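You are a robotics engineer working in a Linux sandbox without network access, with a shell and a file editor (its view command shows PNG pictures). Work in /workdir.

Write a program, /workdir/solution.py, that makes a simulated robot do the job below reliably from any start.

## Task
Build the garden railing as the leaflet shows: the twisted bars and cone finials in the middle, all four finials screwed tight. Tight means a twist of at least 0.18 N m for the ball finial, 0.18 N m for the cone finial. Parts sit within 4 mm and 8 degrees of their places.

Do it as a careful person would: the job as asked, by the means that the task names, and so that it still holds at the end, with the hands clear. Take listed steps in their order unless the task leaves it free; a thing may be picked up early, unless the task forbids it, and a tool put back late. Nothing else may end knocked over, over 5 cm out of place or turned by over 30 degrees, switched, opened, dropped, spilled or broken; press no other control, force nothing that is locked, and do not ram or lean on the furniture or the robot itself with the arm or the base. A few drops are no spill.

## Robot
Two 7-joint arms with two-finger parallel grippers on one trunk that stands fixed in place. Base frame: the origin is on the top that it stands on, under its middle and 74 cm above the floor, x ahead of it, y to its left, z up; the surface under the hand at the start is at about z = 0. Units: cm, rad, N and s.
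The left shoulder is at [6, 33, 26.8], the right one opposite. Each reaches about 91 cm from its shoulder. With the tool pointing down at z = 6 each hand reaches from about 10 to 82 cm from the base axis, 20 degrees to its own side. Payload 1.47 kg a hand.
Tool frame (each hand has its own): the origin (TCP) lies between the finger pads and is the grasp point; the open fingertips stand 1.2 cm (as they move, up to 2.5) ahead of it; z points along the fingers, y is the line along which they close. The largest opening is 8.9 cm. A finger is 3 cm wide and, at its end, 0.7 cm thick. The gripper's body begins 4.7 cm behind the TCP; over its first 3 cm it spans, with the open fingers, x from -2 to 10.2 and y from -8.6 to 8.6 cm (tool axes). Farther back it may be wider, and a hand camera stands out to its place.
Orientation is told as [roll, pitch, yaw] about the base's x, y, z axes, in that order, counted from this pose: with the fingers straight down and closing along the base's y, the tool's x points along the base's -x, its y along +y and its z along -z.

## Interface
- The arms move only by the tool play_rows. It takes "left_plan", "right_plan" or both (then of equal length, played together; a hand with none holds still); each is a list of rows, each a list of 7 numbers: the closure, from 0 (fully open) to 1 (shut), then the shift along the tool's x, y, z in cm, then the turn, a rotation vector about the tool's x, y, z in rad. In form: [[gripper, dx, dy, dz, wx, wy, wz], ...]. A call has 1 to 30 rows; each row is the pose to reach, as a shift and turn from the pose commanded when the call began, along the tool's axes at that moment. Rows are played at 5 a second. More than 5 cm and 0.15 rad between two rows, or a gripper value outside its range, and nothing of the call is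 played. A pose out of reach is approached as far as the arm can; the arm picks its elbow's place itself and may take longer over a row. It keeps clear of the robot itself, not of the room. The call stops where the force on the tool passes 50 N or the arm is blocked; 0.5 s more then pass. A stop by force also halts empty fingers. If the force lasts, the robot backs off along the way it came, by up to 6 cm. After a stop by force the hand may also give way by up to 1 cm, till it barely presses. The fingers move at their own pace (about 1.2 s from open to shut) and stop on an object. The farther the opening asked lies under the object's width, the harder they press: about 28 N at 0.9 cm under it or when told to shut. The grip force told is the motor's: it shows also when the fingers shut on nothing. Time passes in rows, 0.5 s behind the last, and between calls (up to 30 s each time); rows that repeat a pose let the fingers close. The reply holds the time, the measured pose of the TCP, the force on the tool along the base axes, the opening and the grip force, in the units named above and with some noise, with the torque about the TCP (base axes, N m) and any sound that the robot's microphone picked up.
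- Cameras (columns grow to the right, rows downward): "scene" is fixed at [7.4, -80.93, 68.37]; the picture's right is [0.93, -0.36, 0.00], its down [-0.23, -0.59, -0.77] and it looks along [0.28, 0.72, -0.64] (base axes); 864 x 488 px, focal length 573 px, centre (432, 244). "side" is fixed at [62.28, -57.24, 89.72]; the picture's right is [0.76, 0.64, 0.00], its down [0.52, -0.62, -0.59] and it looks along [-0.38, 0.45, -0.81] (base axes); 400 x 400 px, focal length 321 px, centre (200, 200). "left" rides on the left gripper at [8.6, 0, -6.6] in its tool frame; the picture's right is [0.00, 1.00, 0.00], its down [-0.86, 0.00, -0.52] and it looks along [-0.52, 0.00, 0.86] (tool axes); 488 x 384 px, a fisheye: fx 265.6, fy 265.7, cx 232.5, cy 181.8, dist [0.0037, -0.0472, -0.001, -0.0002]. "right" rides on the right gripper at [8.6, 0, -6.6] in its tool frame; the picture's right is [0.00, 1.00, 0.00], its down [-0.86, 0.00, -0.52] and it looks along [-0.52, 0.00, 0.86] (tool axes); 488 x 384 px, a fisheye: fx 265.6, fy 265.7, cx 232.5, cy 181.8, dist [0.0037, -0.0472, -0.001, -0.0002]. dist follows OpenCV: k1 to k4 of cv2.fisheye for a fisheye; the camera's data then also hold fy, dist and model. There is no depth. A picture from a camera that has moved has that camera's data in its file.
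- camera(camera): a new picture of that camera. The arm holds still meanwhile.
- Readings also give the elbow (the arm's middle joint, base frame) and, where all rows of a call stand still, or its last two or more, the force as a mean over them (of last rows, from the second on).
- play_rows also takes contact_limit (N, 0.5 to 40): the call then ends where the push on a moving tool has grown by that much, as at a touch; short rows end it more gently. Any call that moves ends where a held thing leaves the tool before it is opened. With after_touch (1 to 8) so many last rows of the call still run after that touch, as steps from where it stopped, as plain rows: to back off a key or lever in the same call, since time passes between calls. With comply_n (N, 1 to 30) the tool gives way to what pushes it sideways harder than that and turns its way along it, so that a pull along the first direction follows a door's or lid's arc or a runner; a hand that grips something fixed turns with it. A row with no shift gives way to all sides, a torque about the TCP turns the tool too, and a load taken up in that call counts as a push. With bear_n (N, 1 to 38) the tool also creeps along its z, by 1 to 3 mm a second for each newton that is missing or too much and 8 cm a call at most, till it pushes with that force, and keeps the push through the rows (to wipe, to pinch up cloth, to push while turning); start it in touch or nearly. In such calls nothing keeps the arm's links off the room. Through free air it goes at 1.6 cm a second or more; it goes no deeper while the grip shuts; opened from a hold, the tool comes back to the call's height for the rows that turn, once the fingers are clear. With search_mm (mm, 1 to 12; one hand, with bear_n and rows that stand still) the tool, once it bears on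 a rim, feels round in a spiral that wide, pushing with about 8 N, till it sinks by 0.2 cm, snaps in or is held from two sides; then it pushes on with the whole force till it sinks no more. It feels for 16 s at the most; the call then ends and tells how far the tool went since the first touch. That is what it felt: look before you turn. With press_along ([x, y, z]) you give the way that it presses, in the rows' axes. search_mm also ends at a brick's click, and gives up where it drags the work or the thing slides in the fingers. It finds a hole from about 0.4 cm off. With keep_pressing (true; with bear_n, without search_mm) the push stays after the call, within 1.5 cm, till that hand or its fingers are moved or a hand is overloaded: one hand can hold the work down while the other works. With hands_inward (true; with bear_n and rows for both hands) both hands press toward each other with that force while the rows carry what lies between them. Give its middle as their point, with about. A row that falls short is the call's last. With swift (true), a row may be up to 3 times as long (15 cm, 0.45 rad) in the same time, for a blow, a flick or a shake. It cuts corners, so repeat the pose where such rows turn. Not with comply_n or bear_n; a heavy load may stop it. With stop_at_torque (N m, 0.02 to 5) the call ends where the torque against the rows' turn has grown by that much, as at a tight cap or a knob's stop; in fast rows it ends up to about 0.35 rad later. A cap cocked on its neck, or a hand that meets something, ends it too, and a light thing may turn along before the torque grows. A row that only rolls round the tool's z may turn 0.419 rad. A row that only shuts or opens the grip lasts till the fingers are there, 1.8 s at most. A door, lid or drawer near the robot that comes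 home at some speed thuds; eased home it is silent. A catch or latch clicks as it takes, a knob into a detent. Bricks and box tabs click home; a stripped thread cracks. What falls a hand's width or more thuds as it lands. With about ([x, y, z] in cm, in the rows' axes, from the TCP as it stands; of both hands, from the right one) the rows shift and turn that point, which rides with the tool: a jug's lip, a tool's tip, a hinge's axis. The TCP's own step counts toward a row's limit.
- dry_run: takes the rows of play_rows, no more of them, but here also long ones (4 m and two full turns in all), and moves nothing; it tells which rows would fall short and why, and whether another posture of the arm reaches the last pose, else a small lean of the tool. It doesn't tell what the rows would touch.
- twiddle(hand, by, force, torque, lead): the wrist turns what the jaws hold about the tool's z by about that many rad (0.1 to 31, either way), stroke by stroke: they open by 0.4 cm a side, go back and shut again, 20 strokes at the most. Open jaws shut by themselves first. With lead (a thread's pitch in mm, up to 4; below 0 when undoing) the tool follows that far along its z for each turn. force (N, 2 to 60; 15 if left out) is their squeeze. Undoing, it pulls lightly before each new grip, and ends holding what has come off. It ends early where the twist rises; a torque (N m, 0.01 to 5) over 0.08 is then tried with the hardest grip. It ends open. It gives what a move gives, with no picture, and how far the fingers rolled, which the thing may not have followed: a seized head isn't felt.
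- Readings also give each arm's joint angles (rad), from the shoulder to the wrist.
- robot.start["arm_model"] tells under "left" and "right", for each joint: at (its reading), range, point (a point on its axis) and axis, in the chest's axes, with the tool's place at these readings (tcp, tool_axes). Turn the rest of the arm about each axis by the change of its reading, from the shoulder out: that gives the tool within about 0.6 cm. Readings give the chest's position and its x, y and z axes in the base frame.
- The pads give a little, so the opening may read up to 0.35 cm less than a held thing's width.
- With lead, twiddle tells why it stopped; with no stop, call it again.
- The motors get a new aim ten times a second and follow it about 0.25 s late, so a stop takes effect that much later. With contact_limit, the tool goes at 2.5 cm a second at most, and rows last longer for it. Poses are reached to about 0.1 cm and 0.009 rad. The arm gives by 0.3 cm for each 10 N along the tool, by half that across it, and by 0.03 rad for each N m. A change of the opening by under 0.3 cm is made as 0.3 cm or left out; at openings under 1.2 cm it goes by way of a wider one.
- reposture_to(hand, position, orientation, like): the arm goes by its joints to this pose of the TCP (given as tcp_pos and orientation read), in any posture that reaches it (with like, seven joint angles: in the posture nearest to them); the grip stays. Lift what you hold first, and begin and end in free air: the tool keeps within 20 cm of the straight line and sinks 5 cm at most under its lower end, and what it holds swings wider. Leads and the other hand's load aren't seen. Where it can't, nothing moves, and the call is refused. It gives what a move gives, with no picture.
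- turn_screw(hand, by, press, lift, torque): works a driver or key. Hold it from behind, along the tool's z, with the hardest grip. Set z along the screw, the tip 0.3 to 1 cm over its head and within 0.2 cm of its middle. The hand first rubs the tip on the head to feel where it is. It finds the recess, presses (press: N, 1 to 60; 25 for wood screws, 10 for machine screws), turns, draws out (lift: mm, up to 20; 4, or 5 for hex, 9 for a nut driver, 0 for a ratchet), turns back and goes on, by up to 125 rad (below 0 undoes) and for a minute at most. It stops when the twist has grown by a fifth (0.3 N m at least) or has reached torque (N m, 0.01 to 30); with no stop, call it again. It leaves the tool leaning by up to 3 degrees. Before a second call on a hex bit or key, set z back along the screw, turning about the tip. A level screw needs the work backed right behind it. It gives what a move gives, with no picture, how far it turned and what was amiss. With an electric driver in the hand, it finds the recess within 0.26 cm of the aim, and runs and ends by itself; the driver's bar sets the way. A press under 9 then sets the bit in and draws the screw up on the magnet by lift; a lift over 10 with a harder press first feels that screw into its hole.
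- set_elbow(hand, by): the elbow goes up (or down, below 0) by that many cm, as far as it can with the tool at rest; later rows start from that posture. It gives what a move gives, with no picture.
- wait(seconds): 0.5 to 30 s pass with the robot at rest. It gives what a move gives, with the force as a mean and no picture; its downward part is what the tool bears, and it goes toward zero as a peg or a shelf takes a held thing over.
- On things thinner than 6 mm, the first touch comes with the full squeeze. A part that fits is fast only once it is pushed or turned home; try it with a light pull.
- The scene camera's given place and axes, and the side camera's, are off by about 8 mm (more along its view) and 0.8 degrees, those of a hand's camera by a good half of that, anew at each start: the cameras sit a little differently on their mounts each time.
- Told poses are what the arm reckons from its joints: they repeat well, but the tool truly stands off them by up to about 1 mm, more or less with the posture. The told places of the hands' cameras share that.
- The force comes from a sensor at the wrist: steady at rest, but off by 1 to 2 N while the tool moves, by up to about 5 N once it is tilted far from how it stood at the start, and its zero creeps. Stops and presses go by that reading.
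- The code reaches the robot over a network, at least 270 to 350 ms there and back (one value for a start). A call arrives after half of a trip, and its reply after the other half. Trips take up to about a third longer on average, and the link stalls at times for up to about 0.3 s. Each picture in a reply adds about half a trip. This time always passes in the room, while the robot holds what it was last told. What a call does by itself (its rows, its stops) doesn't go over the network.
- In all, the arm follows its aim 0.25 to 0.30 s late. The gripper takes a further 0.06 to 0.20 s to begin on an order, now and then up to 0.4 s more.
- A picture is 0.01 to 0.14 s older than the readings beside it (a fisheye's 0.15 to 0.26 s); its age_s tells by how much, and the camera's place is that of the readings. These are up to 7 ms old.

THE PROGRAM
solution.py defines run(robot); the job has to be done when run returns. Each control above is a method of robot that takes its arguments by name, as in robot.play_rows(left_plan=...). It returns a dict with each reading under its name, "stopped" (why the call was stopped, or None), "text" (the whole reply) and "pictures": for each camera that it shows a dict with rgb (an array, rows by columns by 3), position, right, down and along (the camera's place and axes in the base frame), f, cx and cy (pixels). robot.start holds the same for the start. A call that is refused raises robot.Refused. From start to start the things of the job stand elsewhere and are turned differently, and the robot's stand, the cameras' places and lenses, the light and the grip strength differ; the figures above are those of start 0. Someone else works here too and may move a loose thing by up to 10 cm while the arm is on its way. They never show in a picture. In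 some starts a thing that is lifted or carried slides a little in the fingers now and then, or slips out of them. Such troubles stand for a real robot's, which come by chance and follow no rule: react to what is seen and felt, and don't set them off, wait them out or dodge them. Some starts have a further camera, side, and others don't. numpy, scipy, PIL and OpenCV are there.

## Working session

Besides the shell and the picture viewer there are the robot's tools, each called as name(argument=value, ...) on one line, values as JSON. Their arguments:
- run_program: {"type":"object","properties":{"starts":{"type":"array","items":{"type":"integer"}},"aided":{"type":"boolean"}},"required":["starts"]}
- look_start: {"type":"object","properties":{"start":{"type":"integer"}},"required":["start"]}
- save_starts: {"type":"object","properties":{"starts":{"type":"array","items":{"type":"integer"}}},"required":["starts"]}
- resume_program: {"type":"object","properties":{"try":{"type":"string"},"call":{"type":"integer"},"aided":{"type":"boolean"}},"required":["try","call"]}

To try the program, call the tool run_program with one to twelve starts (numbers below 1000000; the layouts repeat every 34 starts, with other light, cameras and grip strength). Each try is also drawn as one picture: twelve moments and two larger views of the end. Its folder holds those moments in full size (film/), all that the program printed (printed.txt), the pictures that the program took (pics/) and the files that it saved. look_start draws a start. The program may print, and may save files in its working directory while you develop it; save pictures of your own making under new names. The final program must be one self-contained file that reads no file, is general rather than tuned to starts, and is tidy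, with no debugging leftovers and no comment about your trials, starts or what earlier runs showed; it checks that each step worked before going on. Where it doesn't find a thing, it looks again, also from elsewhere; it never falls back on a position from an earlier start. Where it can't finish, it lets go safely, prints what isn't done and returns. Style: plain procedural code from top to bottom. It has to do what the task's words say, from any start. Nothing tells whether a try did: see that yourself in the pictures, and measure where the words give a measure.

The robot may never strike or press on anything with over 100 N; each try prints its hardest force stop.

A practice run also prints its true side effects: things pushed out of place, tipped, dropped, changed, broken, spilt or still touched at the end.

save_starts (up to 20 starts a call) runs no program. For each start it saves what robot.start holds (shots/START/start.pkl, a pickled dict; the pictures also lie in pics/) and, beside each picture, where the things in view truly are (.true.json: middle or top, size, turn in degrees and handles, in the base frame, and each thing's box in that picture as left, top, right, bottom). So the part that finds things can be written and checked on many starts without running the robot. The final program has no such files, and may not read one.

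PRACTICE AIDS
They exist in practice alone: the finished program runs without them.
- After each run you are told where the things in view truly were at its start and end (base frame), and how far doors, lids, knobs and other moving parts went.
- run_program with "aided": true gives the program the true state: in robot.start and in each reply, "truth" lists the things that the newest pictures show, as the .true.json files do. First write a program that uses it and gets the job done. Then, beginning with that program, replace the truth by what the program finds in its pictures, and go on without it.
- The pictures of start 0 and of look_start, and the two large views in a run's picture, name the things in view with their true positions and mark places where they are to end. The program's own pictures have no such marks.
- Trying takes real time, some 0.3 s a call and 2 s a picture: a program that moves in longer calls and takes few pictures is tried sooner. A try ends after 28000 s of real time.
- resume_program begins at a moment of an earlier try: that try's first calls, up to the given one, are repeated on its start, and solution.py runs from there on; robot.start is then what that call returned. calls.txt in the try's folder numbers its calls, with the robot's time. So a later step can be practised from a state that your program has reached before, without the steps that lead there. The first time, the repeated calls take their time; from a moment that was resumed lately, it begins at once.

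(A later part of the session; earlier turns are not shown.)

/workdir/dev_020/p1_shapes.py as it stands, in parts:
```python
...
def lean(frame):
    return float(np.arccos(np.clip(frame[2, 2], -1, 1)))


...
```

```bash
cd /workdir && sed -n 390,750p dev/p4_find.py
```

```text
    return 0.5 * ((room < 0) | ~on_table(points, 2)).mean(-1) + 0.05 * np.maximum(np.minimum(room.min(-1) - 1.2, low - 1.8), 0)


def clearest_line(views, length, flank):
    """The (middle, direction) of the line in space that shows iron best, with none beside it; None if there is none."""
    volume = iron_volume(views) - 0.6 * S["clutter"]
    seeds = (*CORNER, LEVELS[0]) + (CELL, CELL, 1) * np.argwhere((volume > 0.45) & (volume - cv2.blur(volume, (11, 11)) > 0.2))
    seeds = seeds[box_distance(fixtures(of_kind("rest")), seeds) > 0]
    if len(seeds) < 5:
        return None
    ends = seeds[S["dice"].integers(len(seeds), size=(400000, 2))]
    ends = ends[abs(np.linalg.norm(ends[:, 0] - ends[:, 1], axis=1) - 0.6 * length) < 0.4 * length][:8000]
    best = None
    for blur in (2, 2, 1, 1, 0.5, 0.5, 0.3, 0.2) if len(ends) else ():
        middles, ways = ends.mean(1), ends[:, 1] - ends[:, 0]
        ways /= np.linalg.norm(ways, axis=1)[:, None]
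        points = middles[:, None] + ways[:, None] * np.linspace(-length / 2, length / 2, 16)[:, None]
        across = np.cross(ways, (0.01, 0, 1))
        across *= flank / np.linalg.norm(across, axis=1)[:, None]
        on, *beside = [probe(volume, points + side * across[:, None]) for side in (0, 1, -1)]
        scores = on - np.maximum(*beside) - np.maximum(0.4 - points[..., 2].min(1), 0) - 0.15 * abs(ways[:, 2]) - unlikeliness(points)
        order = np.argsort(-scores)[:40]
        best = (middles[order[0]], ways[order[0]]) if scores[order[0]] > 0.18 else None
        ends = np.repeat(points[order][:, [0, -1]], 50, 0)
        ends[1:] += S["dice"].normal(size=ends[1:].shape) * blur * S["dice"].random((len(ends) - 1, 1, 1))
    debug("line", round(scores.max(), 2) if len(ends) else None, best)
    return best


def identify_again(kinds, thing, views, known):
    """How each of these like parts might lie or stand where one of them was found before."""
    kind, frame = thing["kind"], thing["pose"]
    views = views_for(kind, middle_of(kind, frame), views, known)
    if kind in PROFILES:
        return identify_round(kinds, np.r_[middle_of(kind, frame)[:2], lowest(kind, frame) + 1.3], views)
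    found = [judged(each, frame, views, (8, 5, 3, 2, 2), anyhow) for each in kinds for anyhow in (False, True)]
    return identify_long(kinds, line_of(*best_of(found)[1:]), views, found)


def candidates(kinds, views, earlier):
    """Yields fits for one place after another: where parts were found earlier, then where the charts suggest one."""
    tint, finds = TINT_OF[kinds[0]], []
    for k, thing in enumerate(earlier):
        fits = identify_again(kinds, thing, views, besides() + sure(finds) + earlier[k + 1:])
        finds.append(as_find(fits))
        yield finds[-1]
    like = [thing for thing in besides() + sure(finds) if TINT_OF.get(thing["kind"], "iron") == tint]
    views_left = [without(view, drawn(like)) for view in views]
    for spot in blobs(charter(views_left), tint) if tint != "iron" else ():
        if all(norm(spot - middle_of(find["kind"], find["pose"])) > 2.5 for find in finds):
            finds.append(as_find(identify_round(kinds, spot, views_for(kinds[0], spot, views, besides() + sure(finds)))))
            yield finds[-1]
    while tint == "iron" and (line := clearest_line(views_left, *((26, 2.8) if kinds[0] in RAILS else (13, 2)))):
        finds.append(as_find(identify_long(kinds, line, views_for(kinds[0], line[0], views, besides() + sure(finds)))))
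        views_left = [without(view, drawn(finds[-1:])) for view in views_left]
        yield finds[-1]


def doubted(kind, frame):
    """How often a part at this place has not shown as expected from close by."""
    return sum(norm(middle_of(kind, frame) - spot) < 1.0 for spot in S["doubts"])


def as_find(fits):
    score, kind, frame = best_of(fits)
    if kind not in PROFILES:
        middle, along = line_of(kind, frame)
        points = middle + along * np.linspace(*((-13, 13) if kind in RAILS else (-6.5, 12)), 16)[:, None]
        score -= unlikeliness(points) + 0.25 * probe(S["clutter"], points[:12])
    return {"score": score - 0.08 * doubted(kind, frame), "kind": kind, "pose": frame, "fits": fits}


def sure(finds, least=0.5):
    return [find for find in finds if find["score"] > least]


def find_parts(kinds, views, earlier):
    """Adds what the views show of the missing parts of these like kinds, and returns these things."""
    slots, finds = [kind for kind in kinds for _ in range(missing(kind))], []
    earlier = [thing for thing in earlier if thing["kind"] in kinds]
    for find in candidates([kind for kind in kinds if missing(kind)], views, earlier) if slots else ():
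        finds.append(find)
        if len(sure(finds, 0.7)) == len(slots) or len(finds) == len(slots) + 4:
            break
    finds = sorted(sure(finds), key=lambda find: -find["score"])[:len(slots)]
    allotments = [[best_of(find["fits"], kind) for find, kind in zip(finds, order)] for order in permutations(slots, len(finds))]
    things = []
    for score, kind, frame in max(allotments, key=lambda entries: sum(entry[0] for entry in entries)):
        debug("found", kind, round(score, 2), middle_of(kind, frame), round(lean(frame), 2))
        if kind in ("knuckle", "straight") and frame[2, 2] < 0:
            frame = frame @ pose((0, 0, 2 * MIDDLES[kind]), DOWNWARD)
        things.append({"kind": kind, "pose": frame})
    S["things"] += things
    return things


def find_block(views):
    """Finds the block where it was, or else anywhere."""
    block = S["block"]
    views = [without(view, drawn([S["foot"], *built()])) for view in views]
    frame, quality = refit("block", block["pose"], nearest_views(views, block["pose"][:3, 3], 5))
    if quality < 0.55 or not of_kind("block"):
        frame, score = match(charter(views), TEMPLATES["block"])
        frame, quality = refit("block", facing_as(frame, block["pose"]), nearest_views(views, frame[:3, 3], 5))
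        quality *= score > 0.6
    debug("block", round(quality, 2))
    if quality > 0.35:
        block["pose"] = frame
        S["things"] = [*besides(block), block]


def facing_as(frame, before):
    """The pose of a long thing whose ends are alike, with its x pointing the way it did before."""
    return frame @ flat_pose(0, 0, 0, np.pi * (frame[:3, 0] @ before[:3, 0] < 0))


def fit_in_block(kind, x, views):
    near = nearest_views(views, S["block"]["pose"][:3, 3], 4)
    return refit(kind, S["block"]["pose"] @ pose((x, 0, BLOCK_FLOOR)), near, (8, 6, 4, 3, 2, 2))


def find_standing_bars(views):
    views = [without(view, drawn(built())) for view in views]
    for x, kind in zip(BLOCK_X, S["block"]["bars"]) if of_kind("block") else ():
        frame, quality = fit_in_block(kind, x, views)
        shows = quality > 0.45 + 0.08 * doubted(kind, frame) and overlap(nearest_views(views, frame[:3, 3], 4), kind, frame) > 0.13
        debug("bar", kind, x, round(quality, 2), round(overlap(nearest_views(views, frame[:3, 3], 4), kind, frame), 2))
        if shows and missing(kind) and all(apart(frame, bar["pose"])[0] > 2 for bar in loose(*BARS)):
            S["things"].append({"kind": kind, "pose": frame, "stowed": True})


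def calibrate(views):
    """Fits the foot, how differently the two arms reckon its place, and the mounts of both hand cameras to the views."""
    clear, start = [without(view, drawn(besides(S["foot"]))) for view in views], foot()

    def arrange(x):
        changes = dict(zip(HANDS, x[6:].reshape(2, 6)))
        frames = {hand: shifted(nudged(start, (x[0], x[1], 0, 0, 0, x[2])), side * x[3:6]) for hand, side in zip(HANDS, (1, -1))}
        return [(dict(view, eye=nudged(view["told"], S["mount"][view["hand"]] + changes[view["hand"]])), frames[view["hand"]])
                for view in clear]

    x, quality = fit(arrange, SHAPES["foot"], [1, 1, 0.1] + [0.02] * 3 + ([0.4] * 3 + [0.01] * 3) * 2, (10, 7, 5, 3, 2, 2))
    debug("calibrate", len(views), x, round(quality, 2))
    if quality < 0.6:
        raise Astray("the foot rail is not in the same place in all pictures")
    move_foot(nudged(start, (x[0], x[1], 0, 0, 0, x[2])))
    for hand, change in zip(HANDS, x[6:].reshape(2, 6)):
        S["mount"][hand] = S["mount"][hand] + change
    for view in views:
        remount(view)


def fit_railing(views, start, reaches=(8, 5, 3, 2, 2)):
    """Fits the foot with all that is built on it, and keeps the result if it is good. Returns whether it is."""
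    views = [without(view, drawn(besides(S["foot"], *built()))) for view in views]
    frame, quality = fit_pose(views, railing_shape(), start, (0.5, 0.5, 0, 0, 0, 0.03), reaches)
    debug("railing", (inverse(foot()) @ frame)[:2, 3], round(quality, 2))
    if quality > 0.4:
        move_foot(frame)
    return quality > 0.4


def find_railing(views):
    """Finds the railing near its last place, or else anywhere in the views. Returns whether it is found."""
    if not fit_railing(views, foot()):
        frame, _ = match(charter([unblocked(view) for view in views]), TEMPLATES["foot"])
        return fit_railing(views, facing_as(frame, foot()))
    return True


# ---------------------------------------------------------------- looking round

OVERVIEW = [(26, 6, 0.0), (50, 18, 0.6), (34, 22, 1.57), (46, 10, 3.14)]  # x, y and yaw of the left hand
UNSEEN = (pose((70, 0, 0)), (49, 200, 27), 0)  # where things may stand as long as none is known


def fence(far, right, left):
    """Walls ahead of the robot and at its sides."""
    return [(pose((far + 50, 0, 50)), (50, 300, 100), 0), (pose((0, max(left, 47) + 50, 50)), (300, 50, 100), 0),
            (pose((0, min(right, -47) - 50, 50)), (300, 50, 100), 0)]


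def view_from(hand, tools):
    """A list with the picture from the best of these (tool pose, cost) pairs, or an empty one."""
    employ(hand)
    ranked = choose(hand, [{"path": [tool], "cost": cost} for tool, cost in tools], gap_now(hand), stances=STANCES[:3])
    return [look(hand)] if go(ranked, least=0.8, tries=4) else []


def view_at(point, distances, yaws, pitches):
    """A list with one picture of the point, by either hand; earlier distances, yaws and pitches are preferred."""
    tools = [(facing(point, distance, yaw, pitch), 0.5 * (a + c) + 0.25 * b)
             for a, distance in enumerate(distances) for b, yaw in enumerate(yaws) for c, pitch in enumerate(pitches)]
    for hand in (S["busy"], other(S["busy"])):
        ranked = choose(hand, [{"path": [tool], "cost": cost} for tool, cost in tools], OPEN, alone=True, stances=STANCES[:1])
        views = any(option["room"] > 1 for option in ranked) and view_from(hand, tools)
        if views:
            return views
    return []


def overview():
    """Pictures of the whole table, taken from above all that may stand on it."""
    views, room = [], S["room"]
    S["room"] = [UNSEEN, *room]
    label("over")
    for hand in (S["busy"], other(S["busy"])):
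        side = 1 if hand == "left" else -1
        for x, y, yaw in OVERVIEW:
            views += view_from(hand, [(tool_pose((x, side * y, 42), side * (yaw + more), 0.1), abs(more)) for more in (0, 0.3, -0.3)])
    S["room"] = room
    if len(views) < 3:
        raise Stuck("the hands cannot get to where the table is seen")
    return views


def foot_views():
    """Close pictures of the foot from many sides, by both hands."""
    views, middle = [], foot()[:3, 3] + 2 * UP
    label("cal")
    for hand in (S["busy"], other(S["busy"])):
        side, bearing = (1 if hand == "left" else -1), heading(middle - shoulder(hand))
        for yaw, pitch, roll, right in ((0.9, 0.5, 0, 0.35), (0.9, -0.1, 0, -0.3), (2.3, 0.3, 0.35, 0), (3.7, 0.55, 0, -0.3),
                                        (3.7, 0, 0, 0.3), (5.2, 0.3, -0.35, 0)):
            views += view_from(hand, [(facing(middle, distance, bearing + side * (yaw + more), pitch, roll, right), abs(more) + distance / 10)
                                      for more in (0, 0.3, -0.3) for distance in (26, 30, 35, 41)])
    return views


def find_block_and_bars(views):
    views = [unblocked(view) for view in views]
    find_block(views)
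    find_standing_bars(views)


def find_missing(views, earlier=()):
    """Finds the missing parts that the views show, first where they were found earlier, and returns them."""
    views = [over_table(unblocked(view)) for view in views]
    return [thing for kinds in (RAILS, BARS, ("knuckle",), FINIALS) for thing in find_parts(kinds, views, earlier)]


def study(thing, views):
    """Close pictures of a thing from two opposite sides, as far as the views do not hold them."""
    kind, middle, more = thing["kind"], middle_of(thing["kind"], thing["pose"]), []
    across = heading(thing["pose"][:3, 0 if kind in RAILS else 2] + 0.01 * (middle - shoulder(S["busy"]))) + np.pi / 2
    boxes = fixtures([thing])

    def open_to(eye):
        return box_distance(boxes, np.linspace(middle, eye, 40)[4:]).min() > 0.6

    eyes = [view["eye"][:3, 3] for view in views if norm(view["eye"][:3, 3] - middle) < 36
            and sample(view["free"], project(view, middle[None, None]))]
    label("study " + kind)
    for side in (across, across + np.pi):
        if not any(open_to(eye) and (middle - eye)[:2] @ (np.cos(side), np.sin(side)) > 5 for eye in eyes):
            yaws = sorted(side + np.array([0, 0.5, -0.5, 1, -1]), key=lambda yaw: not open_to((facing(middle, 24, yaw) @ LENS)[:3, 3]))
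            more += view_at(middle, (23, 28, 34), yaws, (0, 0.3))
    return more


def take_stock(views, finds=()):
    """Makes sure of these finds from close by, and does so with the missing parts. Returns the views, with the new ones."""
    finds = finds or find_missing(views)
    for _ in range(3):
        count, places = len(views), [middle_of(thing["kind"], thing["pose"]) for thing in finds]
        for thing in finds:
            views = views + study(thing, views)
        if len(views) == count:
            break
        forget(*finds)
        finds = [thing for thing in find_missing(views, finds)
                 if all(norm(middle_of(thing["kind"], thing["pose"]) - place) > 3 for place in places)]
    return views


def tell_bars_apart(views):
    """Looks at the block from both sides to learn which two of its holes hold the twisted bars."""
    label("block")
    frame = S["block"]["pose"]
    for side in (1, -1):
        yaws = heading(side * frame[:3, 1]) + np.array([0, 0.4, -0.4, 0.8, -0.8])
        views = views + view_at(frame[:3, 3] + 9 * UP, (27, 32, 38), yaws, (-0.2, 0.1))
    twist = [fit_in_block("twisted", x, views)[1] - fit_in_block("plain", x, views)[1] for x in BLOCK_X]
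    debug("twist", np.array(twist))
    S["block"]["bars"] = ["twisted" if amount >= sorted(twist)[2] else "plain" for amount in twist]
    return views


def complete_stock(views, needed, finds=()):
    """Takes stock; as long as a needed kind is short, looks more closely at one part of the table after another."""
    views = take_stock(views, finds)
    far, right, left = S["edges"]
    spots = [np.array([x, y, 0]) for x in np.arange(6, far, 22) for y in np.linspace(right + 10, left - 10, 5)]
    while spots and any(map(missing, needed)):
        seen = charter([unblocked(view) for view in views])("seen", 1.3)
        spots.sort(key=lambda spot: np.median(seen[np.linalg.norm(CELLS - spot[:2], axis=2) < 12]))
        label("more")
        debug("short of", [kind for kind in COUNTS if missing(kind)])
        for spot in spots[:5]:
            views = views + view_at(spot, (38, 46, 54), spins(8), (0.3, -0.1))
        del spots[:5]
        views = take_stock(views)
    debug("stock", " ".join(f"{thing['kind'][:3]}{thing['pose'][:3, 3].round(1)}{'L' * lying(thing['pose'])}" for thing in besides(*built())))


def first_survey():
    """Finds the room, the foot and the loose things, and how the hand cameras sit on their mounts."""
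    links = np.vstack([link_spheres(*chain(hand, joints_now(hand)[None])[:2])[0][0] for hand in HANDS])
    S.update(things=[], edges=(100, -90, 75), block={"kind": "block", "pose": np.eye(4), "bars": BARS * 2},
             clutter=np.zeros((*CELLS.shape[:2], len(LEVELS)), np.float32))
    S["room"] = [UNSEEN, *fence(max(68, links[:, 0].max() + 16), links[:, 1].min() - 14, links[:, 1].max() + 14)]
    for hand in ("right", "left", "right"):
        park(hand)
    S["room"] = fence(68, 0, 0)
    views = high = overview()
    frame, score = match(charter([unblocked(view) for view in views]), TEMPLATES["leaflet"], 2 * np.pi, 120)
    if score > 0.6:
        S["things"].append({"kind": "leaflet", "pose": frame})
    chart = charter([unblocked(view) for view in views])
    S["edges"] = table_edges(chart)
    S["foot"] = {"kind": "foot", "pose": match(chart, TEMPLATES["foot"])[0]}
    S["things"].append(S["foot"])
    calibrate(views)
    for leaflet in of_kind("leaflet"):
        leaflet["pose"] = refit("leaflet", leaflet["pose"], views)[0]
    find_block_and_bars(views)
    if not of_kind("block"):
        raise Astray("the bars are not found")
    finds = find_missing(views)
    S["room"] = fence(*S["edges"])
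    views = views + foot_views()
    calibrate(views)
    find_block([unblocked(view) for view in views])
    views = tell_bars_apart(views)
    forget(*loose(*BARS))
    find_standing_bars(views)
    complete_stock(views, COUNTS, [thing for thing in finds if thing["kind"] not in BARS])
    S["things"] += [{"kind": "rest", "pose": flat_pose(*rail["pose"][:2, 3], 0, heading(rail["pose"][:3, 0]))}
                    for rail in of_kind("straight") if rail["pose"][2, 3] > REST_TOP / 2]
    S["clutter"] = np.maximum(iron_volume([without(over_table(unblocked(view)), drawn(besides())) for view in high]) - 0.3, 0)


def in_place(thing, views):
    """Whether the views leave no doubt that a part is where it was."""
    kind, frame = thing["kind"], thing["pose"]
    share = overlap(views_for(kind, middle_of(kind, frame), [unblocked(view) for view in views], besides(thing)), kind, frame)
    debug("in place", kind, round(share, 2))
    return share > 0.35


def survey(kind):
    """Looks the table over again after something has moved."""
    views = overview()
    if not find_railing(views):
        raise Astray("the railing is not found")
    forget(*[thing for thing in loose(*COUNTS) if not in_place(thing, views)])
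    find_block_and_bars(views)
    complete_stock(views, [kind])
```

```bash
cd /workdir && cat tmp/k.sh tmp/from.sh; ls runs | tail -12; grep -n "ASTRAY\|PLAN" runs/020_start268/log.txt | cut -c1-170
```

```text
#!/bin/bash
# k.sh run_start from to [pattern] [width]
grep -E "${4:-PLAN|ASTRAY|DROP|bad grip|landed|short of|option failed|refused|no route|check|stock}" /workdir/runs/$1/log.txt | sed 's/np.float64//g; s/  */ /g' | awk -F'[][ ]' -v a=${2:-0} -v b=${3:-99999} '$2>=a && $2<=b' | cut -c1-${5:-170}
#!/bin/bash
# from.sh run_start pattern [lines] [width]: log from the first line with the pattern on
sed 's/np.float64//g; s/  */ /g; s/hardest press of base, trunk or arm so far/HP/' /workdir/runs/$1/log.txt | sed -n "/$2/,\$p" | grep -v -E "identify|parked|\] block|\] bar |in place|\] stock|\] top|\] pin" | head -${3:-60} | cut -c1-${4:-190}
019_start247
019_start249
020_start260
020_start261
020_start262
020_start263
020_start264
020_start265
020_start266
020_start267
020_start268
020_start269
73:[195 p31] PLAN twisted -4.0 left 7.1 0   [43.351 25.995  0.8  ] 0.0
248:[660 p49] PLAN twisted 4.0 left 6.7 0   [38.449 17.309  0.8  ] 0.0
267:[743 p55] PLAN plain -12.0 right 6.0 0   [40.893 21.617  0.8  ] 0.0
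309:[865 p71] PLAN plain -12.0 left 2.8 1.0 stop rough [ 11.835 -12.923   0.6  ] 1.57
313:[875 p71] PLAN plain -12.0 left 3.3 1.0 stop rough [ 11.835 -12.923   0.6  ] 1.57
322:[905 p73] ASTRAY there is no way for the plain bar
351:[969 p83] PLAN plain -12.0 right 6.5 0   [35.988 12.958  0.8  ] 0.01
370:[1052 p89] PLAN plain 12.0 right 4.5 0.0 stop rough [ 14.954 -14.442   0.6  ] 1.57
379:[1106 p93] PLAN plain 12.0 right 7.0 0   [ 29.983 -67.895   0.6  ] 1.57
385:[1125 p95] ASTRAY the plain bar has left the fingers
410:[1181 p105] PLAN plain 12.0 right 7.0 0   [ 28.699 -67.405   0.6  ] 1.57
671:[1797 p128] ASTRAY the plain bar does not go in
698:[1872 p138] PLAN plain 12.0 right 6.5 0   [ 28.826 -67.388   0.6  ] 1.57
729:[1975 p146] PLAN straight 0.0 right 6.8 0   [ 39.712 -34.169   1.219] 0.0
749:[2032 p152] PLAN knuckle -12.0 right 4.1 1.2   [  1.469 -54.765   0.   ] 0.0
766:[2090 p157] PLAN knuckle -4.0 right 3.7 1.2   [ 19.695 -44.482   0.   ] 0.0
783:[2162 p162] PLAN knuckle 4.0 right 2.9 1.2   [  8.874 -18.983   0.   ] 0.0
800:[2224 p167] PLAN knuckle 12.0 right 2.7 1.2   [ 19.906 -35.882   0.   ] 0.0
817:[2280 p172] PLAN scrolled 0.0 right 6.8 0   [ 46.213 -27.698   1.083] 0.0
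837:[2335 p178] PLAN cone -4.0 right 2.1 0.0 stop rough [20.698 11.354  1.699] 1.76
846:[2412 p182] PLAN cone -4.0 right 2.2 0.0 stop rough [12.067 10.963  1.699] 1.76
855:[2472 p186] PLAN cone -4.0 left 3.3 0 stop  [43.759 -1.997  1.699] 1.76
863:[2517 p188] PLAN cone -4.0 left 6.9 0   [42. -1.  0.] 0.0
901:[2825 p196] PLAN cone 4.0 left 1.8 1.2 stop rough [22.757 33.385  1.699] 1.76
910:[2896 p200] PLAN cone 4.0 left 3.9 0 stop  [40.833 44.864  1.699] 1.76
918:[2936 p202] PLAN cone 4.0 left 6.9 0   [42. 43.  0.] 0.0
955:[3234 p210] PLAN ball -12.0 left 2.3 0 stop  [ 37.343 -11.611   1.219] 1.52
962:[3279 p212] PLAN ball -12.0 left 4.3 0   [38. -9.  0.] 0.0
1001:[3606 p220] PLAN ball 12.0 left 2.1 0 stop  [21.437 21.128  1.219] 1.52
1009:[3655 p222] PLAN ball 12.0 left 4.6 0   [38. -9.  0.] 0.0
```

```bash
cd /workdir && grep -n "ASTRAY\|PLAN" runs/020_start265/log.txt | cut -c1-170; tail -12 runs/020_start262/log.txt | cut -c1-200
```

```text
62:[182 p30] PLAN twisted -4.0 right 6.3 0   [45.219 17.252  0.8  ] 0.0
86:[285 p36] PLAN twisted 4.0 left 6.3 0   [44.569 27.242  0.8  ] 0.01
106:[370 p42] PLAN plain -12.0 right 5.1 1.2   [45.717 12.3    0.8  ] 0.0
335:[923 p64] PLAN plain 12.0 right 7.0 0   [44.953 22.259  0.8  ] 0.0
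354:[1004 p70] PLAN straight 0.0 right 5.6 0   [ 37.139 -23.716   1.288] 0.0
374:[1059 p76] PLAN knuckle -12.0 right 5.2 0   [ 47.63  -39.278   0.   ] 0.0
391:[1118 p81] PLAN knuckle -4.0 right 5.4 0   [ 20.081 -61.377   0.   ] 0.0
408:[1170 p86] PLAN knuckle 4.0 right 5.1 0   [ 25.856 -48.719   0.   ] 0.0
425:[1222 p91] PLAN knuckle 12.0 right 3.7 1.2   [ 20.3   -42.891   0.   ] 0.0
442:[1278 p96] PLAN scrolled 0.0 right 6.7 0   [ 47.03  -12.334   0.938] 0.07
449:[1299 p98] ASTRAY the part has left the fingers
468:[1349 p108] PLAN scrolled 0.0 left 6.7 0   [ 37.155 -11.231   0.129] 0.0
471:[1364 p110] ASTRAY the scrolled rail is not where it was
489:[1410 p120] PLAN scrolled 0.0 right 6.8 0   [39.878 -6.243  0.039] 0.0
509:[1462 p126] PLAN cone -4.0 right 2.8 1.2 stop  [27.607 34.483  0.   ] 0.0
516:[1514 p128] PLAN cone -4.0 right 6.9 0   [42.  -3.5  0. ] 0.0
552:[1820 p136] PLAN cone 4.0 right 2.6 0.0 stop rough [30.383 16.201  1.699] 1.76
561:[1879 p140] PLAN cone 4.0 right 4.0 0 stop  [41.064 -1.715  1.699] 1.76
569:[1907 p142] ASTRAY the part has left the fingers
584:[1956 p152] PLAN cone 4.0 left 2.6 0.0 stop rough [40.476 -2.291  1.699] 1.76
593:[2019 p156] PLAN cone 4.0 right 3.5 0 stop  [44.064 -2.49   1.699] 1.76
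600:[2046 p158] ASTRAY the cone finial has left the fingers
615:[2097 p168] PLAN cone 4.0 right 3.5 0 stop  [44.116 -2.201  1.699] 1.76
623:[2144 p170] PLAN cone 4.0 right 6.9 0   [42.  -3.5  0. ] 0.0
660:[2456 p178] PLAN ball -12.0 right 5.0 0   [31.867 22.492  0.   ] 0.0
699:[2786 p186] PLAN ball 12.0 right 4.6 0   [13.6   10.656  0.   ] 0.0
[41 p8] found knuckle 0.84 [ 12.094 -52.097   1.5  ] 0.0
[41 p8] found knuckle 0.82 [ 25.483 -65.174   1.35 ] 1.57
[41 p8] identify [15.764  1.752  1.3  ] [('b1.5', 0.76), ('c1.5', 0.62), ('c1.8', 0.61), ('c0.0', 0.57)]
[41 p8] identify [ 6.685 13.006  1.3  ] [('c1.8', 0.67), ('c1.5', 0.65), ('b1.5', 0.62), ('b1.5', 0.62)]
[41 p8] identify [15.827 17.25   1.3  ] [('b0.0', 0.73), ('c0.0', 0.73), ('b1.5', 0.54), ('b1.5', 0.48)]
[41 p8] identify [13.176  7.985  1.3  ] [('c0.0', 0.67), ('b0.0', 0.64), ('b1.5', 0.48), ('b1.5', 0.47)]
[41 p8] found ball 0.76 [15.852  1.868  1.32 ] 1.52
[41 p8] found ball 0.73 [16.019 17.134  2.   ] 0.0
[41 p8] found cone 0.67 [13.302  8.048  2.1  ] 0.0
[41 p8] found cone 0.67 [ 6.639 13.018  1.304] 1.76
[98 p14] parked right True
[121 p20] calibrate 20 [-0.102 -0.032  0.003  0.079  0.07   0.057 -0.028 -0.429  0.235 -0.007  0.001 -0.005 -0.182 -0.102 -0.017 -0.002  0.004 -0.001] 0.85
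```

```bash
cd /workdir && sed -n 74,130p runs/020_start268/log.txt | sed 's/np.float64//g; s/  */ /g' | cut -c1-170; echo ...; sed -n 225,250p runs/020_start268/log.txt | sed 's/np.float64//g; s/  */ /g' | cut -c1-170
```

```text
[234 p32] refit twisted [0.043 0.089 0. ] 0.01 0.83 0.58 []
[239 p32] TRUE twisted bar [43.4, 25.9, 10.3] [0.8, 19.8] -119.0 0
[244 p32] grip [43.34, 26.04, 15.53] [0.002, 0.004, -2.086] F [-0.1, -0.4, 0.5] gap 1.2
[264 p34] held twisted 4 0.9 [ 0.02 -0.03 -2.54 -0. -0. 0. ]
[264 p34] railing [ 0.101 -0.073] 0.8
[275 p34] MOVE [23.46, -14.99, 22.43] [0.004, 0.002, 3.141] F [0.3, -0.6, -1.5] gap 0.81
[275 p34] gauge 0.56 [ 0.3 -0.6 -1.5]
[287 p36] held twisted 5 0.91 [ 0. -0. 0. -0. -0.02 0. ]
[287 p36] railing [0.015 0.013] 0.84
[296 p36] over [0.069 0.003]
[301 p36] MOVE [23.44, -15.9, 22.26] [0.003, 0.016, -3.135] F [0.4, -0.4, -1.2] gap 0.81
[301 p36] TRUE twisted bar [23.4, -16.0, 14.0] [4.4, 23.5] -173.0 1
[301 p36] in -0.17 [23.44, -15.9, 22.26] [0.003, 0.016, -3.135] F [0.4, -0.4, -1.2] gap 0.81
[302 p36] hop [-0.05 0. ]
[307 p36] over [ 0.004 -0.072]
[310 p36] MOVE [23.56, -15.89, 22.42] [0.003, 0.014, 3.14] F [0.1, -0.5, -1.2] gap 0.81
[310 p36] TRUE twisted bar [23.5, -16.0, 14.1] [4.6, 23.6] -174.0 1
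[310 p36] in -0.01 [23.56, -15.89, 22.42] [0.003, 0.014, 3.14] F [0.1, -0.5, -1.2] gap 0.81
[311 p36] hop [0. 0.075]
[315 p36] over [-0.036 0.033]
[318 p36] MOVE [23.53, -16.02, 22.42] [0.003, 0.014, 3.14] F [0.3, -0.8, -1.2] gap 0.81
[318 p36] TRUE twisted bar [23.5, -16.1, 14.1] [4.6, 23.7] -174.0 1
[318 p36] in -0.01 [23.53, -16.02, 22.42] [0.003, 0.014, 3.14] F [0.3, -0.8, -1.2] gap 0.81
[319 p36] hop [-0.1 0.025]
[324 p36] over [ 0.029 -0.044]
[327 p36] MOVE [23.48, -15.84, 22.41] [0.01, 0.021, -3.135] F [0.3, -0.8, -1.5] gap 0.81
[327 p36] TRUE twisted bar [23.5, -16.0, 14.1] [4.6, 23.7] -173.0 1
[327 p36] in -0.02 [23.48, -15.84, 22.41] [0.01, 0.021, -3.135] F [0.3, -0.8, -1.5] gap 0.81
[328 p36] hop [0.125 0.05 ]
[333 p36] over [-0.061 -0.033]
[336 p36] MOVE [23.44, -15.93, 22.27] [0.003, 0.014, 3.14] F [0.3, -0.6, -1.1] gap 0.81
[338 p36] MOVE [23.44, -15.95, 22.26] [0.003, 0.016, 3.14] F [0.2, -0.6, -1.3] gap 0.81
[338 p36] TRUE twisted bar [23.4, -16.0, 14.0] [4.4, 23.5] -174.0 1
[338 p36] in -0.17 [23.44, -15.95, 22.26] [0.003, 0.016, 3.14] F [0.2, -0.6, -1.3] gap 0.81
[339 p36] hop [ 0.025 -0.125]
[344 p36] over [0.039 0.042]
[346 p36] MOVE [23.45, -15.88, 22.27] [0.005, 0.014, 3.14] F [0.3, -0.8, -1.1] gap 0.81
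[348 p36] MOVE [23.46, -15.91, 22.25] [0.005, 0.014, 3.14] F [0.3, -0.7, -1.2] gap 0.81
[348 p36] TRUE twisted bar [23.4, -16.0, 14.0] [4.4, 23.5] -174.0 0
[348 p36] in -0.18 [23.46, -15.91, 22.25] [0.005, 0.014, 3.14] F [0.3, -0.7, -1.2] gap 0.81
[350 p36] hop [-0.1 -0.1]
[354 p36] over [-0.035 -0.002]
[357 p36] MOVE [23.69, -15.83, 22.42] [0.003, 0.014, -3.135] F [0.3, -0.7, -1.4] gap 0.81
[357 p36] TRUE twisted bar [23.6, -15.9, 14.1] [4.6, 23.7] -173.0 0
[357 p36] in -0.01 [23.69, -15.83, 22.42] [0.003, 0.014, -3.135] F [0.3, -0.7, -1.4] gap 0.81
[358 p36] hop [ 0.075 -0.1 ]
[363 p36] over [ 0.07 -0.066]
[365 p36] MOVE [23.32, -15.71, 22.41] [0.009, 0.019, 3.14] F [0.3, -0.8, -1.3] gap 0.81
[365 p36] TRUE twisted bar [23.3, -15.8, 14.1] [4.6, 23.7] -173.0 1
[365 p36] in -0.02 [23.32, -15.71, 22.41] [0.009, 0.019, 3.14] F [0.3, -0.8, -1.3] gap 0.81
[366 p36] hop [0.175 0. ]
[371 p36] over [0.009 0.035]
[374 p36] MOVE [23.37, -15.96, 22.43] [0.002, 0.014, 3.14] F [0.2, -0.7, -1.1] gap 0.81
[374 p36] TRUE twisted bar [23.3, -16.0, 14.1] [4.6, 23.7] -173.0 0
[374 p36] in 0.00 [23.37, -15.96, 22.43] [0.002, 0.014, 3.14] F [0.2, -0.7, -1.1] gap 0.81
[385 p38] held twisted 4 0.89 [-0.01 -0.03 0.17 -0. 0. 0. ]
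[385 p38] railing [0.009 0.026] 0.75
...
[592 p44] TRUE twisted bar [23.2, -16.0, 14.1] [4.6, 23.7] -166.0 1
[592 p44] in 0.03 [23.16, -15.84, 22.44] [0.007, 0.035, -3.038] F [0.3, -0.5, -1.2] gap 0.81
[594 p44] hop [-0.15 0.075]
[598 p44] over [-0.047 -0.024]
[601 p44] MOVE [23.55, -15.95, 22.42] [0.007, 0.035, -3.038] F [0.3, -0.3, -1.5] gap 0.81
[601 p44] TRUE twisted bar [23.6, -16.1, 14.1] [4.6, 23.7] -166.0 1
[601 p44] in 0.01 [23.55, -15.95, 22.42] [0.007, 0.035, -3.038] F [0.3, -0.3, -1.5] gap 0.81
[612 p46] held twisted 4 0.89 [ 0.03 0. 0.06 0. -0. 0. ]
[612 p46] railing [ 0.017 -0.011] 0.78
[621 p46] over [-0.02 -0.009]
[624 p46] MOVE [23.45, -15.13, 22.44] [0.0, 0.032, 3.137] F [0.3, -0.3, -1.0] gap 0.81
[624 p46] gauge 0.1 [ 0.3 -0.3 -1. ]
[636 p48] held twisted 5 0.86 [-0. 0.02 0. 0. -0. -0. ]
[636 p48] railing [-0.01 -0.009] 0.76
[645 p48] over [ 0.013 -0.024]
[648 p48] MOVE [23.45, -15.87, 22.29] [0.007, 0.033, 3.048] F [0.3, -0.4, -1.4] gap 0.81
[650 p48] TRUE twisted bar [23.4, -15.9, 13.3] [3.8, 22.9] -177.0 1
[650 p48] in -0.82 [23.42, -15.84, 21.62] [0.007, 0.033, 3.048] F [0.2, 0.0, -1.0] gap 0.81
[654 p48] MOVE [23.45, -15.82, 19.03] [0.007, 0.033, 3.046] F [0.8, -1.3, -1.0] gap 0.81
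[654 p48] down -0.01 [23.45, -15.82, 19.03] [0.007, 0.033, 3.046] F [0.8, -1.3, -1.0] gap 0.81
[660 p49] railing [-0.016 0.041] 0.96
[660 p49] check twisted [((-0.03), 0.69), ((0.3), 0.48), ((1.48), 0.35), ((1.84), 0.4), ((2.42), 0.21), ((3.35), 0.16)]
[660 p49] TRUE twisted bar [23.5, -16.0, 10.7] [1.2, 20.2] -178.0 0
[660 p49] PLAN twisted 4.0 left 6.7 0 [38.449 17.309 0.8 ] 0.0
[669 p50] refit twisted [0.114 0.006 0. ] 0.01 0.91 0.54 []
[672 p50] TRUE twisted bar [38.4, 17.2, 10.3] [0.8, 19.8] -119.0 0
```

```bash
cd /workdir && sed -n 106,160p runs/020_start265/log.txt | sed 's/np.float64//g; s/  */ /g' | cut -c1-170; echo ...; sed -n 315,336p runs/020_start265/log.txt | sed 's/np.float64//g; s/  */ /g' | cut -c1-170
```

```text
[370 p42] PLAN plain -12.0 right 5.1 1.2 [45.717 12.3 0.8 ] 0.0
[376 p42] parked left True
[384 p43] refit plain [-0.033 0.044 0.003] 0.05 0.76 0.43 []
[388 p43] TRUE plain bar [45.7, 12.3, 10.3] [0.8, 19.8] -85.0 0
[394 p43] grip [44.58, 12.17, 15.45] [0.0, -0.352, 0.084] F [0.0, 0.0, 0.2] gap 1.18
[409 p45] held plain 5 0.95 [ 0.01 -0.04 0. -0. 0.03 -0. ]
[409 p45] railing [0.151 0.023] 0.81
[418 p45] over [ 0.044 -0.06 ]
[421 p45] MOVE [19.59, -23.26, 19.34] [0.003, -0.331, 3.103] F [-0.1, -0.5, -1.5] gap 1.18
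[421 p45] gauge 0.07 [-0.1 -0.5 -1.5]
[432 p47] held plain 5 0.98 [ 0.01 0. 0. 0. 0.02 -0. ]
[432 p47] railing [-0.001 0.033] 0.83
[442 p47] over [0.018 0.075]
[445 p47] MOVE [19.63, -24.27, 19.27] [0.0, -0.358, 3.105] F [0.0, -0.4, -1.4] gap 1.18
[445 p47] TRUE plain bar [18.6, -24.2, 14.1] [4.6, 23.6] 88.0 0
[445 p47] in -0.06 [19.63, -24.27, 19.27] [0.0, -0.358, 3.105] F [0.0, -0.4, -1.4] gap 1.18
[446 p47] hop [ 0. -0.05]
[451 p47] over [-0.089 0.045]
[454 p47] MOVE [19.59, -24.16, 19.27] [0.005, -0.349, 3.103] F [0.2, -0.4, -0.9] gap 1.18
[454 p47] TRUE plain bar [18.6, -24.2, 14.1] [4.6, 23.7] 88.0 0
[454 p47] in -0.06 [19.59, -24.16, 19.27] [0.005, -0.349, 3.103] F [0.2, -0.4, -0.9] gap 1.18
[455 p47] hop [ 0.05 -0.075]
[460 p47] over [-0.018 0.051]
[462 p47] MOVE [19.62, -24.21, 19.28] [0.0, -0.356, 3.105] F [0.2, -0.7, -0.6] gap 1.18
[462 p47] TRUE plain bar [18.5, -24.2, 14.1] [4.6, 23.6] 88.0 0
[462 p47] in -0.05 [19.62, -24.21, 19.28] [0.0, -0.356, 3.105] F [0.2, -0.7, -0.6] gap 1.18
[463 p47] hop [-0.025 0.125]
[468 p47] over [0.048 0.066]
[471 p47] MOVE [19.63, -24.42, 19.3] [0.0, -0.358, 3.096] F [0.0, -0.7, -1.6] gap 1.18
[471 p47] TRUE plain bar [18.6, -24.4, 14.2] [4.6, 23.7] 87.0 0
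[471 p47] in -0.03 [19.63, -24.42, 19.3] [0.0, -0.358, 3.096] F [0.0, -0.7, -1.6] gap 1.18
[472 p47] hop [0.125 0. ]
[477 p47] over [-0.015 0.023]
[479 p47] MOVE [19.41, -24.21, 19.27] [0.005, -0.349, 3.103] F [0.5, -0.8, 0.7] gap 1.18
[479 p47] TRUE plain bar [18.4, -24.2, 14.1] [4.6, 23.7] 88.0 0
[479 p47] in -0.06 [19.41, -24.21, 19.27] [0.005, -0.349, 3.103] F [0.5, -0.8, 0.7] gap 1.18
[481 p47] hop [-0.05 -0.125]
[485 p47] over [-0.057 0.038]
[488 p47] MOVE [19.78, -24.05, 19.26] [0.009, -0.361, 3.102] F [0.0, -0.9, 1.0] gap 1.18
[488 p47] TRUE plain bar [18.7, -24.0, 14.1] [4.6, 23.7] 88.0 1
[488 p47] in -0.07 [19.78, -24.05, 19.26] [0.009, -0.361, 3.102] F [0.0, -0.9, 1.0] gap 1.18
[489 p47] hop [-0.1 0.1]
[494 p47] over [-0.04 -0.042]
[497 p47] MOVE [19.78, -24.36, 19.26] [0.0, -0.356, 3.105] F [0.0, -0.4, -1.4] gap 1.18
[497 p47] TRUE plain bar [18.7, -24.3, 14.1] [4.6, 23.6] 88.0 0
[497 p47] in -0.07 [19.78, -24.36, 19.26] [0.0, -0.356, 3.105] F [0.0, -0.4, -1.4] gap 1.18
[498 p47] hop [ 0.075 -0.075]
[503 p47] over [ 0.071 -0.044]
[505 p47] MOVE [19.5, -24.12, 19.28] [0.0, -0.356, 3.105] F [0.0, -0.6, 0.4] gap 1.18
[505 p47] TRUE plain bar [18.4, -24.1, 14.1] [4.6, 23.6] 88.0 0
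[505 p47] in -0.05 [19.5, -24.12, 19.28] [0.0, -0.356, 3.105] F [0.0, -0.6, 0.4] gap 1.18
[507 p47] hop [-0.05 0.1 ]
[511 p47] over [0.036 0.028]
[513 p47] MOVE [19.54, -24.27, 19.28] [0.005, -0.347, 3.103] F [0.1, -0.8, -0.4] gap 1.18
[513 p47] TRUE plain bar [18.5, -24.3, 14.1] [4.6, 23.7] 88.0 0
...
[860 p59] in 0.01 [19.68, -24.27, 19.3] [-0.009, -0.331, 3.004] F [0.4, -0.9, 1.6] gap 1.18
[871 p61] held plain 5 0.94 [ 0. -0.04 0. -0. -0. 0. ]
[871 p61] railing [0.014 0.015] 0.86
[881 p61] over [-0.009 -0.036]
[884 p61] MOVE [19.68, -23.22, 19.3] [0.007, -0.332, 3.103] F [0.3, -0.6, -0.3] gap 1.18
[884 p61] gauge 0.01 [ 0.3 -0.6 -0.3]
[895 p63] held plain 5 1.0 [ 0. 0.02 0. 0. -0.01 0. ]
[895 p63] railing [-0.001 0.007] 0.83
[905 p63] over [-0.033 -0. ]
[909 p63] TRUE plain bar [18.8, -24.2, 13.4] [3.8, 22.9] 88.0 2
[909 p63] in -0.73 [19.67, -24.28, 18.57] [-0.005, -0.323, 3.106] F [0.7, -0.7, -1.2] gap 1.18
[912 p63] MOVE [19.73, -24.28, 16.74] [-0.005, -0.325, 3.105] F [2.2, -0.6, -6.1] gap 1.18
[912 p63] down 0.84 [19.73, -24.28, 16.74] [-0.005, -0.325, 3.105] F [2.2, -0.6, -6.1] gap 1.18
[916 p63] MOVE [19.91, -24.3, 15.92] [-0.002, -0.335, 3.103] F [0.7, -0.6, -1.6] gap 1.18 the right tool went since the first touch: [0.08, -0.06, -0.61] stopped in row 3
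[916 p63] press 1.22 [19.91, -24.3, 15.92] [-0.002, -0.335, 3.103] F [0.7, -0.6, -1.6] gap 1.18 the right tool went since the first touch: [0.08, -0.06, -0.61] stopped in
[918 p63] MOVE [19.94, -24.28, 15.92] [-0.002, -0.337, 3.103] F [0.7, -0.4, -1.3] gap 1.18
[918 p63] down 0.02 [19.94, -24.28, 15.92] [-0.002, -0.337, 3.103] F [0.7, -0.4, -1.3] gap 1.18
[923 p64] railing [ 0.005 -0.017] 0.92
[923 p64] check plain [((-0.05), 0.84), ((0.5), 0.55), ((1.45), 0.49), ((2.11), 0.44), ((2.7), 0.39), ((3.54), 0.29)]
[923 p64] TRUE plain bar [19.1, -24.2, 10.7] [1.2, 20.2] 88.0 0
[923 p64] PLAN plain 12.0 right 7.0 0 [44.953 22.259 0.8 ] 0.0
[931 p65] refit plain [-0.046 -0.139 0. ] 0.01 0.88 0.49 []
```

```bash
cd /workdir && for f in runs/01[6-9]_*/log.txt runs/020_*/log.txt; do grep -A1 -E "refit (plain|twisted)" $f | sed 's/np.float64//g; s/  */ /g' | paste - - - 2>/dev/null | grep -E "\[0.8, " | sed -E 's/\[[0-9]+ p[0-9]+\]//g' | awk -v f=$(basename $(dirname $f)) '{print f, $0}' ; done > tmp/lean.txt; wc -l tmp/lean.txt; python3 - <<'E'
import re,collections
c=collections.Counter()
for l in open('/workdir/tmp/lean.txt'):
    m=re.search(r'refit \w+ \[(.*?)\] (\S+) (\S+) (\S+) \[\].*TRUE.*\] (\S+) (\d+)',l)
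    if m:
        c[(m.group(2),m.group(6))]+=1
        if float(m.group(2))>0.025 or int(m.group(6))>0: print(l.strip()[:170])
print(sorted(c.items()))
E
```

```text
181 tmp/lean.txt
019_start239  refit plain [-0.125 0.022 0.001] 0.03 0.62 0.23 []	 TRUE plain bar [44.4, 28.5, 10.3] [0.8, 19.8] -125.0 0
020_start261  refit plain [0.054 0.02 0.001] 0.03 0.72 0.62 []	 TRUE plain bar [37.5, 3.3, 10.3] [0.8, 19.8] -118.0 0
020_start265  refit plain [-0.033 0.044 0.003] 0.05 0.76 0.43 []	 TRUE plain bar [45.7, 12.3, 10.3] [0.8, 19.8] -85.0 0	--
020_start267  refit plain [-0.048 -0.192 0. ] 0.03 0.77 0.5 []	 TRUE plain bar [34.2, 9.4, 10.3] [0.8, 19.8] -93.0 0
[(('0.0', '0'), 16), (('0.01', '0'), 47), (('0.02', '0'), 6), (('0.03', '0'), 3), (('0.05', '0'), 1)]
```

```bash
cd /workdir && python3 - <<'E'
import re,glob,collections
for f in sorted(glob.glob('runs/01[7-9]_*/log.txt')+glob.glob('runs/020_*/log.txt')):
    cur=None;n=0;out=[]
    for l in open(f):
        if ' PLAN ' in l:
            if cur and n>=4: out.append((cur,n,gap))
            cur=l.split('PLAN')[1].split()[:2]+[l.split()[0]];n=0
        if ' hop ' in l: n+=1
        m=re.search(r'\] in .* gap (\S+)',l)
        if m: gap=m.group(1)
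    if out: print(f.split('/')[1],out)
E
```

```text
018_start216 [(['plain', '12.0', '[1827'], 40, '1.43')]
018_start225 [(['twisted', '4.0', '[2157'], 8, '1.2')]
019_start1043 [(['twisted', '-4.0', '[286'], 4, '1.2'), (['twisted', '4.0', '[860'], 9, '1.2'), (['plain', '12.0', '[1192'], 4, '1.2')]
019_start1044 [(['twisted', '4.0', '[764'], 7, '1.21')]
020_start260 [(['twisted', '4.0', '[265'], 40, '0.81')]
020_start265 [(['plain', '-12.0', '[370'], 32, '1.18')]
020_start267 [(['scrolled', '0.0', '[814'], 4, '2.41')]
020_start268 [(['twisted', '-4.0', '[195'], 24, '0.81'), (['plain', '12.0', '[1181'], 40, '1.2')]
```

```bash
cd /workdir && sed 's/np.float64//g; s/  */ /g' runs/020_start260/log.txt | awk -F'[][ ]' '$2>=265 && $2<=1000' | grep -E "TRUE|held|grip|gauge|PLAN|ASTRAY" | awk '{k=$3 $4 $(NF-1); if (k!=p) print; p=k}' | cut -c1-140 | head -50; echo; sed 's/np.float64//g; s/  */ /g' runs/020_start268/log.txt | awk -F'[][ ]' '$2>=1181 && $2<=1980' | grep -E "TRUE|held|grip|gauge|PLAN|ASTRAY|refit" | awk '{k=$3 $4 $(NF-1); if (k!=p) print; p=k}' | cut -c1-140 | head -60
```

```text
[265 p33] TRUE twisted bar [25.2, -22.3, 10.7] [1.2, 20.2] -5.0 0
[265 p33] PLAN twisted 4.0 right 6.6 0 [39.42 15.375 0.8 ] 0.0
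[277 p34] TRUE twisted bar [39.5, 15.4, 10.3] [0.8, 19.8] -79.0 0
[282 p34] grip [39.49, 15.63, 15.51] [-0.003, -0.007, -1.384] F [0.1, -0.1, 0.1] gap 1.19
[300 p36] held twisted 4 0.87 [-0.06 0.02 -2.93 0. 0. 0. ]
[309 p36] gauge 0.1 [-0.1 -0.3 -1.7]
[320 p38] held twisted 5 0.89 [ 0.01 -0.02 0. -0. -0. 0. ]
[332 p38] TRUE twisted bar [25.2, -22.3, 10.7] [1.2, 20.2] -5.0 0
[421 p40] held twisted 4 0.71 [-0.02 0.03 0.11 0. 0. 0. ]
[433 p40] gauge 0.12 [ 0.2 -0.1 -1.4]
[444 p42] held twisted 5 0.74 [-0. 0.01 0. -0. 0. 0. ]
[456 p42] TRUE twisted bar [25.2, -22.3, 10.7] [1.2, 20.2] -5.0 0
[532 p44] held twisted 4 0.65 [-0.02 -0.05 -0.16 -0. 0. 0. ]
[544 p44] gauge -0.03 [ 0. -0.1 -1.7]
[556 p46] held twisted 5 0.62 [-0. -0.02 0. -0. 0. 0. ]
[568 p46] TRUE twisted bar [25.2, -22.3, 10.7] [1.2, 20.2] -5.0 0
[648 p48] held twisted 4 0.55 [-0.01 -0. 0.07 0. 0. 0. ]
[660 p48] gauge 0.13 [ 0.4 0.2 -0.6]
[672 p50] held twisted 5 0.62 [ 0. 0. 0. 0. -0. -0.]
[672 p50] held twisted 26 0.62 [ 0.02 0.01 0. 0. -0. 0. ]
[684 p50] TRUE twisted bar [25.2, -22.3, 10.7] [1.2, 20.2] -5.0 0
[766 p52] held twisted 4 0.57 [-0.02 -0.03 -0.2 -0. 0. 0. ]
[778 p52] gauge -0.17 [-0.2 0.2 -1.6]
[790 p54] held twisted 5 0.55 [-0. 0.01 0. 0. -0. -0. ]
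[790 p54] held twisted 26 0.6 [0.02 0.01 0. 0. 0. 0. ]
[802 p54] TRUE twisted bar [25.2, -22.3, 10.7] [1.2, 20.2] -5.0 0
[876 p54] ASTRAY the twisted bar does not go in
[897 p54] TRUE twisted bar [39.5, 15.6, 12.7] [3.2, 22.2] -68.0 1
[935 p62] PLAN twisted 4.0 left 6.7 0 [39.584 15.333 0.8 ] 0.01
[949 p63] TRUE twisted bar [39.5, 15.4, 10.3] [0.8, 19.8] -69.0 0
[954 p63] grip [39.62, 15.18, 15.47] [-0.005, 0.002, 1.759] F [-0.1, 0.2, 1.1] gap 1.19
[971 p65] held twisted 5 0.85 [ 0.01 0.01 0. -0. -0.04 0. ]
[983 p65] gauge 0.02 [-0.1 0.4 -0.8]
[995 p67] held twisted 5 0.87 [-0. -0.01 0. -0. 0. 0. ]

[1181 p105] PLAN plain 12.0 right 7.0 0 [ 28.699 -67.405 0.6 ] 1.57
[1192 p106] refit plain [ 0.112 0.041 -0. ] 1.57 0.9 0.74 []
[1195 p107] refit plain [-0.015 0.003 0. ] 1.57 0.9 0.69 []
[1195 p107] TRUE plain bar [32.6, -58.7, 0.6] [0.0, 1.2] -153.0 90
[1201 p107] grip [33.16, -57.61, 2.98] [0.0, 0.803, 1.157] F [0.4, -1.0, -0.6] gap 1.2
[1206 p108] held plain 5 0.71 [-0.01 0.02 -0. 0. 0.13 0. ]
[1232 p110] gauge 0.12 [ 0.7 -1. -0.4]
[1245 p112] held plain 5 0.98 [ 0.01 -0.02 0. 0. -0.02 0. ]
[1257 p112] TRUE plain bar [23.6, 0.0, 14.1] [4.6, 23.6] -180.0 2
[1305 p112] TRUE plain bar [23.8, 0.0, 14.0] [4.4, 23.5] -179.0 2
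[1313 p112] TRUE plain bar [23.7, -0.1, 14.1] [4.6, 23.6] -180.0 2
[1334 p114] held plain 5 1.0 [-0.01 -0.02 0. -0. 0.02 0. ]
[1346 p114] gauge 0.1 [ 0.5 -1.1 -0.2]
[1360 p116] held plain 5 0.97 [0.02 0.01 0. 0. 0.01 0. ]
[1372 p116] TRUE plain bar [23.6, 0.0, 14.1] [4.6, 23.6] -180.0 3
[1389 p116] TRUE plain bar [23.6, -0.2, 14.1] [4.6, 23.6] 180.0 4
[1406 p116] TRUE plain bar [23.6, 0.1, 14.1] [4.6, 23.6] -180.0 3
[1414 p116] TRUE plain bar [23.5, 0.0, 14.1] [4.6, 23.6] -179.0 3
[1423 p116] TRUE plain bar [23.5, 0.0, 14.1] [4.6, 23.6] -180.0 3
[1453 p118] held plain 5 1.0 [ 0. -0.01 0. 0. -0. 0. ]
[1466 p118] gauge 0.01 [ 0.9 -1.1 -0.4]
[1480 p120] held plain 5 0.95 [-0.01 0. 0. 0. -0.02 0. ]
[1492 p120] TRUE plain bar [23.6, -0.2, 14.1] [4.6, 23.7] -174.0 2
[1572 p122] held plain 5 0.97 [ 0.01 -0. 0. -0. 0.03 0. ]
[1584 p122] gauge -0.02 [ 0.8 -1.3 -0.6]
[1598 p124] held plain 5 0.98 [ 0. 0.01 0. 0. -0.01 0. ]
[1610 p124] TRUE plain bar [23.6, 0.0, 14.1] [4.6, 23.6] 175.0 3
[1627 p124] TRUE plain bar [23.6, -0.2, 14.1] [4.6, 23.6] 174.0 3
[1644 p124] TRUE plain bar [23.4, -0.2, 14.1] [4.6, 23.6] 175.0 3
[1660 p124] TRUE plain bar [23.5, 0.0, 14.1] [4.6, 23.6] 174.0 3
[1668 p124] TRUE plain bar [23.5, -0.1, 14.1] [4.6, 23.6] 175.0 3
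[1676 p124] TRUE plain bar [23.7, -0.2, 14.1] [4.6, 23.6] 174.0 3
[1690 p126] held plain 5 1.0 [-0. -0. 0. -0. -0. 0.]
[1702 p126] gauge 0.02 [ 0.7 -1.5 -0.2]
[1715 p128] held plain 5 0.95 [ 0.01 -0. 0. 0. 0.03 0. ]
[1728 p128] TRUE plain bar [23.6, -0.1, 14.1] [4.6, 23.6] -180.0 5
[1778 p128] TRUE plain bar [23.5, -0.2, 14.1] [4.6, 23.6] -179.0 4
[1786 p128] TRUE plain bar [23.5, -0.2, 14.1] [4.6, 23.7] -180.0 5
[1797 p128] ASTRAY the plain bar does not go in
[1872 p138] PLAN plain 12.0 right 6.5 0 [ 28.826 -67.388 0.6 ] 1.57
[1884 p139] refit plain [ 0.074 -0.019 -0. ] 1.57 0.83 0.73 []
[1887 p140] refit plain [ 0.025 0.102 -0. ] 1.57 0.79 0.65 []
[1887 p140] TRUE plain bar [32.7, -58.7, 0.6] [0.0, 1.2] -113.0 90
[1893 p140] grip [33.24, -57.29, 2.77] [0.005, 1.0, 1.168] F [0.1, -0.9, -1.0] gap 1.2
[1898 p141] held plain 5 0.84 [-0. -0. 0. 0. -0. -0.]
[1911 p143] held plain 5 1.0 [-0.01 -0.02 0. -0. 0. 0. ]
[1923 p143] gauge 0.15 [ 0.5 -1.3 -0.5]
[1935 p145] held plain 5 0.9 [ 0. -0.01 0. 0. -0.01 0. ]
[1947 p145] TRUE plain bar [23.6, 0.0, 14.1] [4.6, 23.6] -180.0 1
[1975 p146] PLAN straight 0.0 right 6.8 0 [ 39.712 -34.169 1.219] 0.0
```

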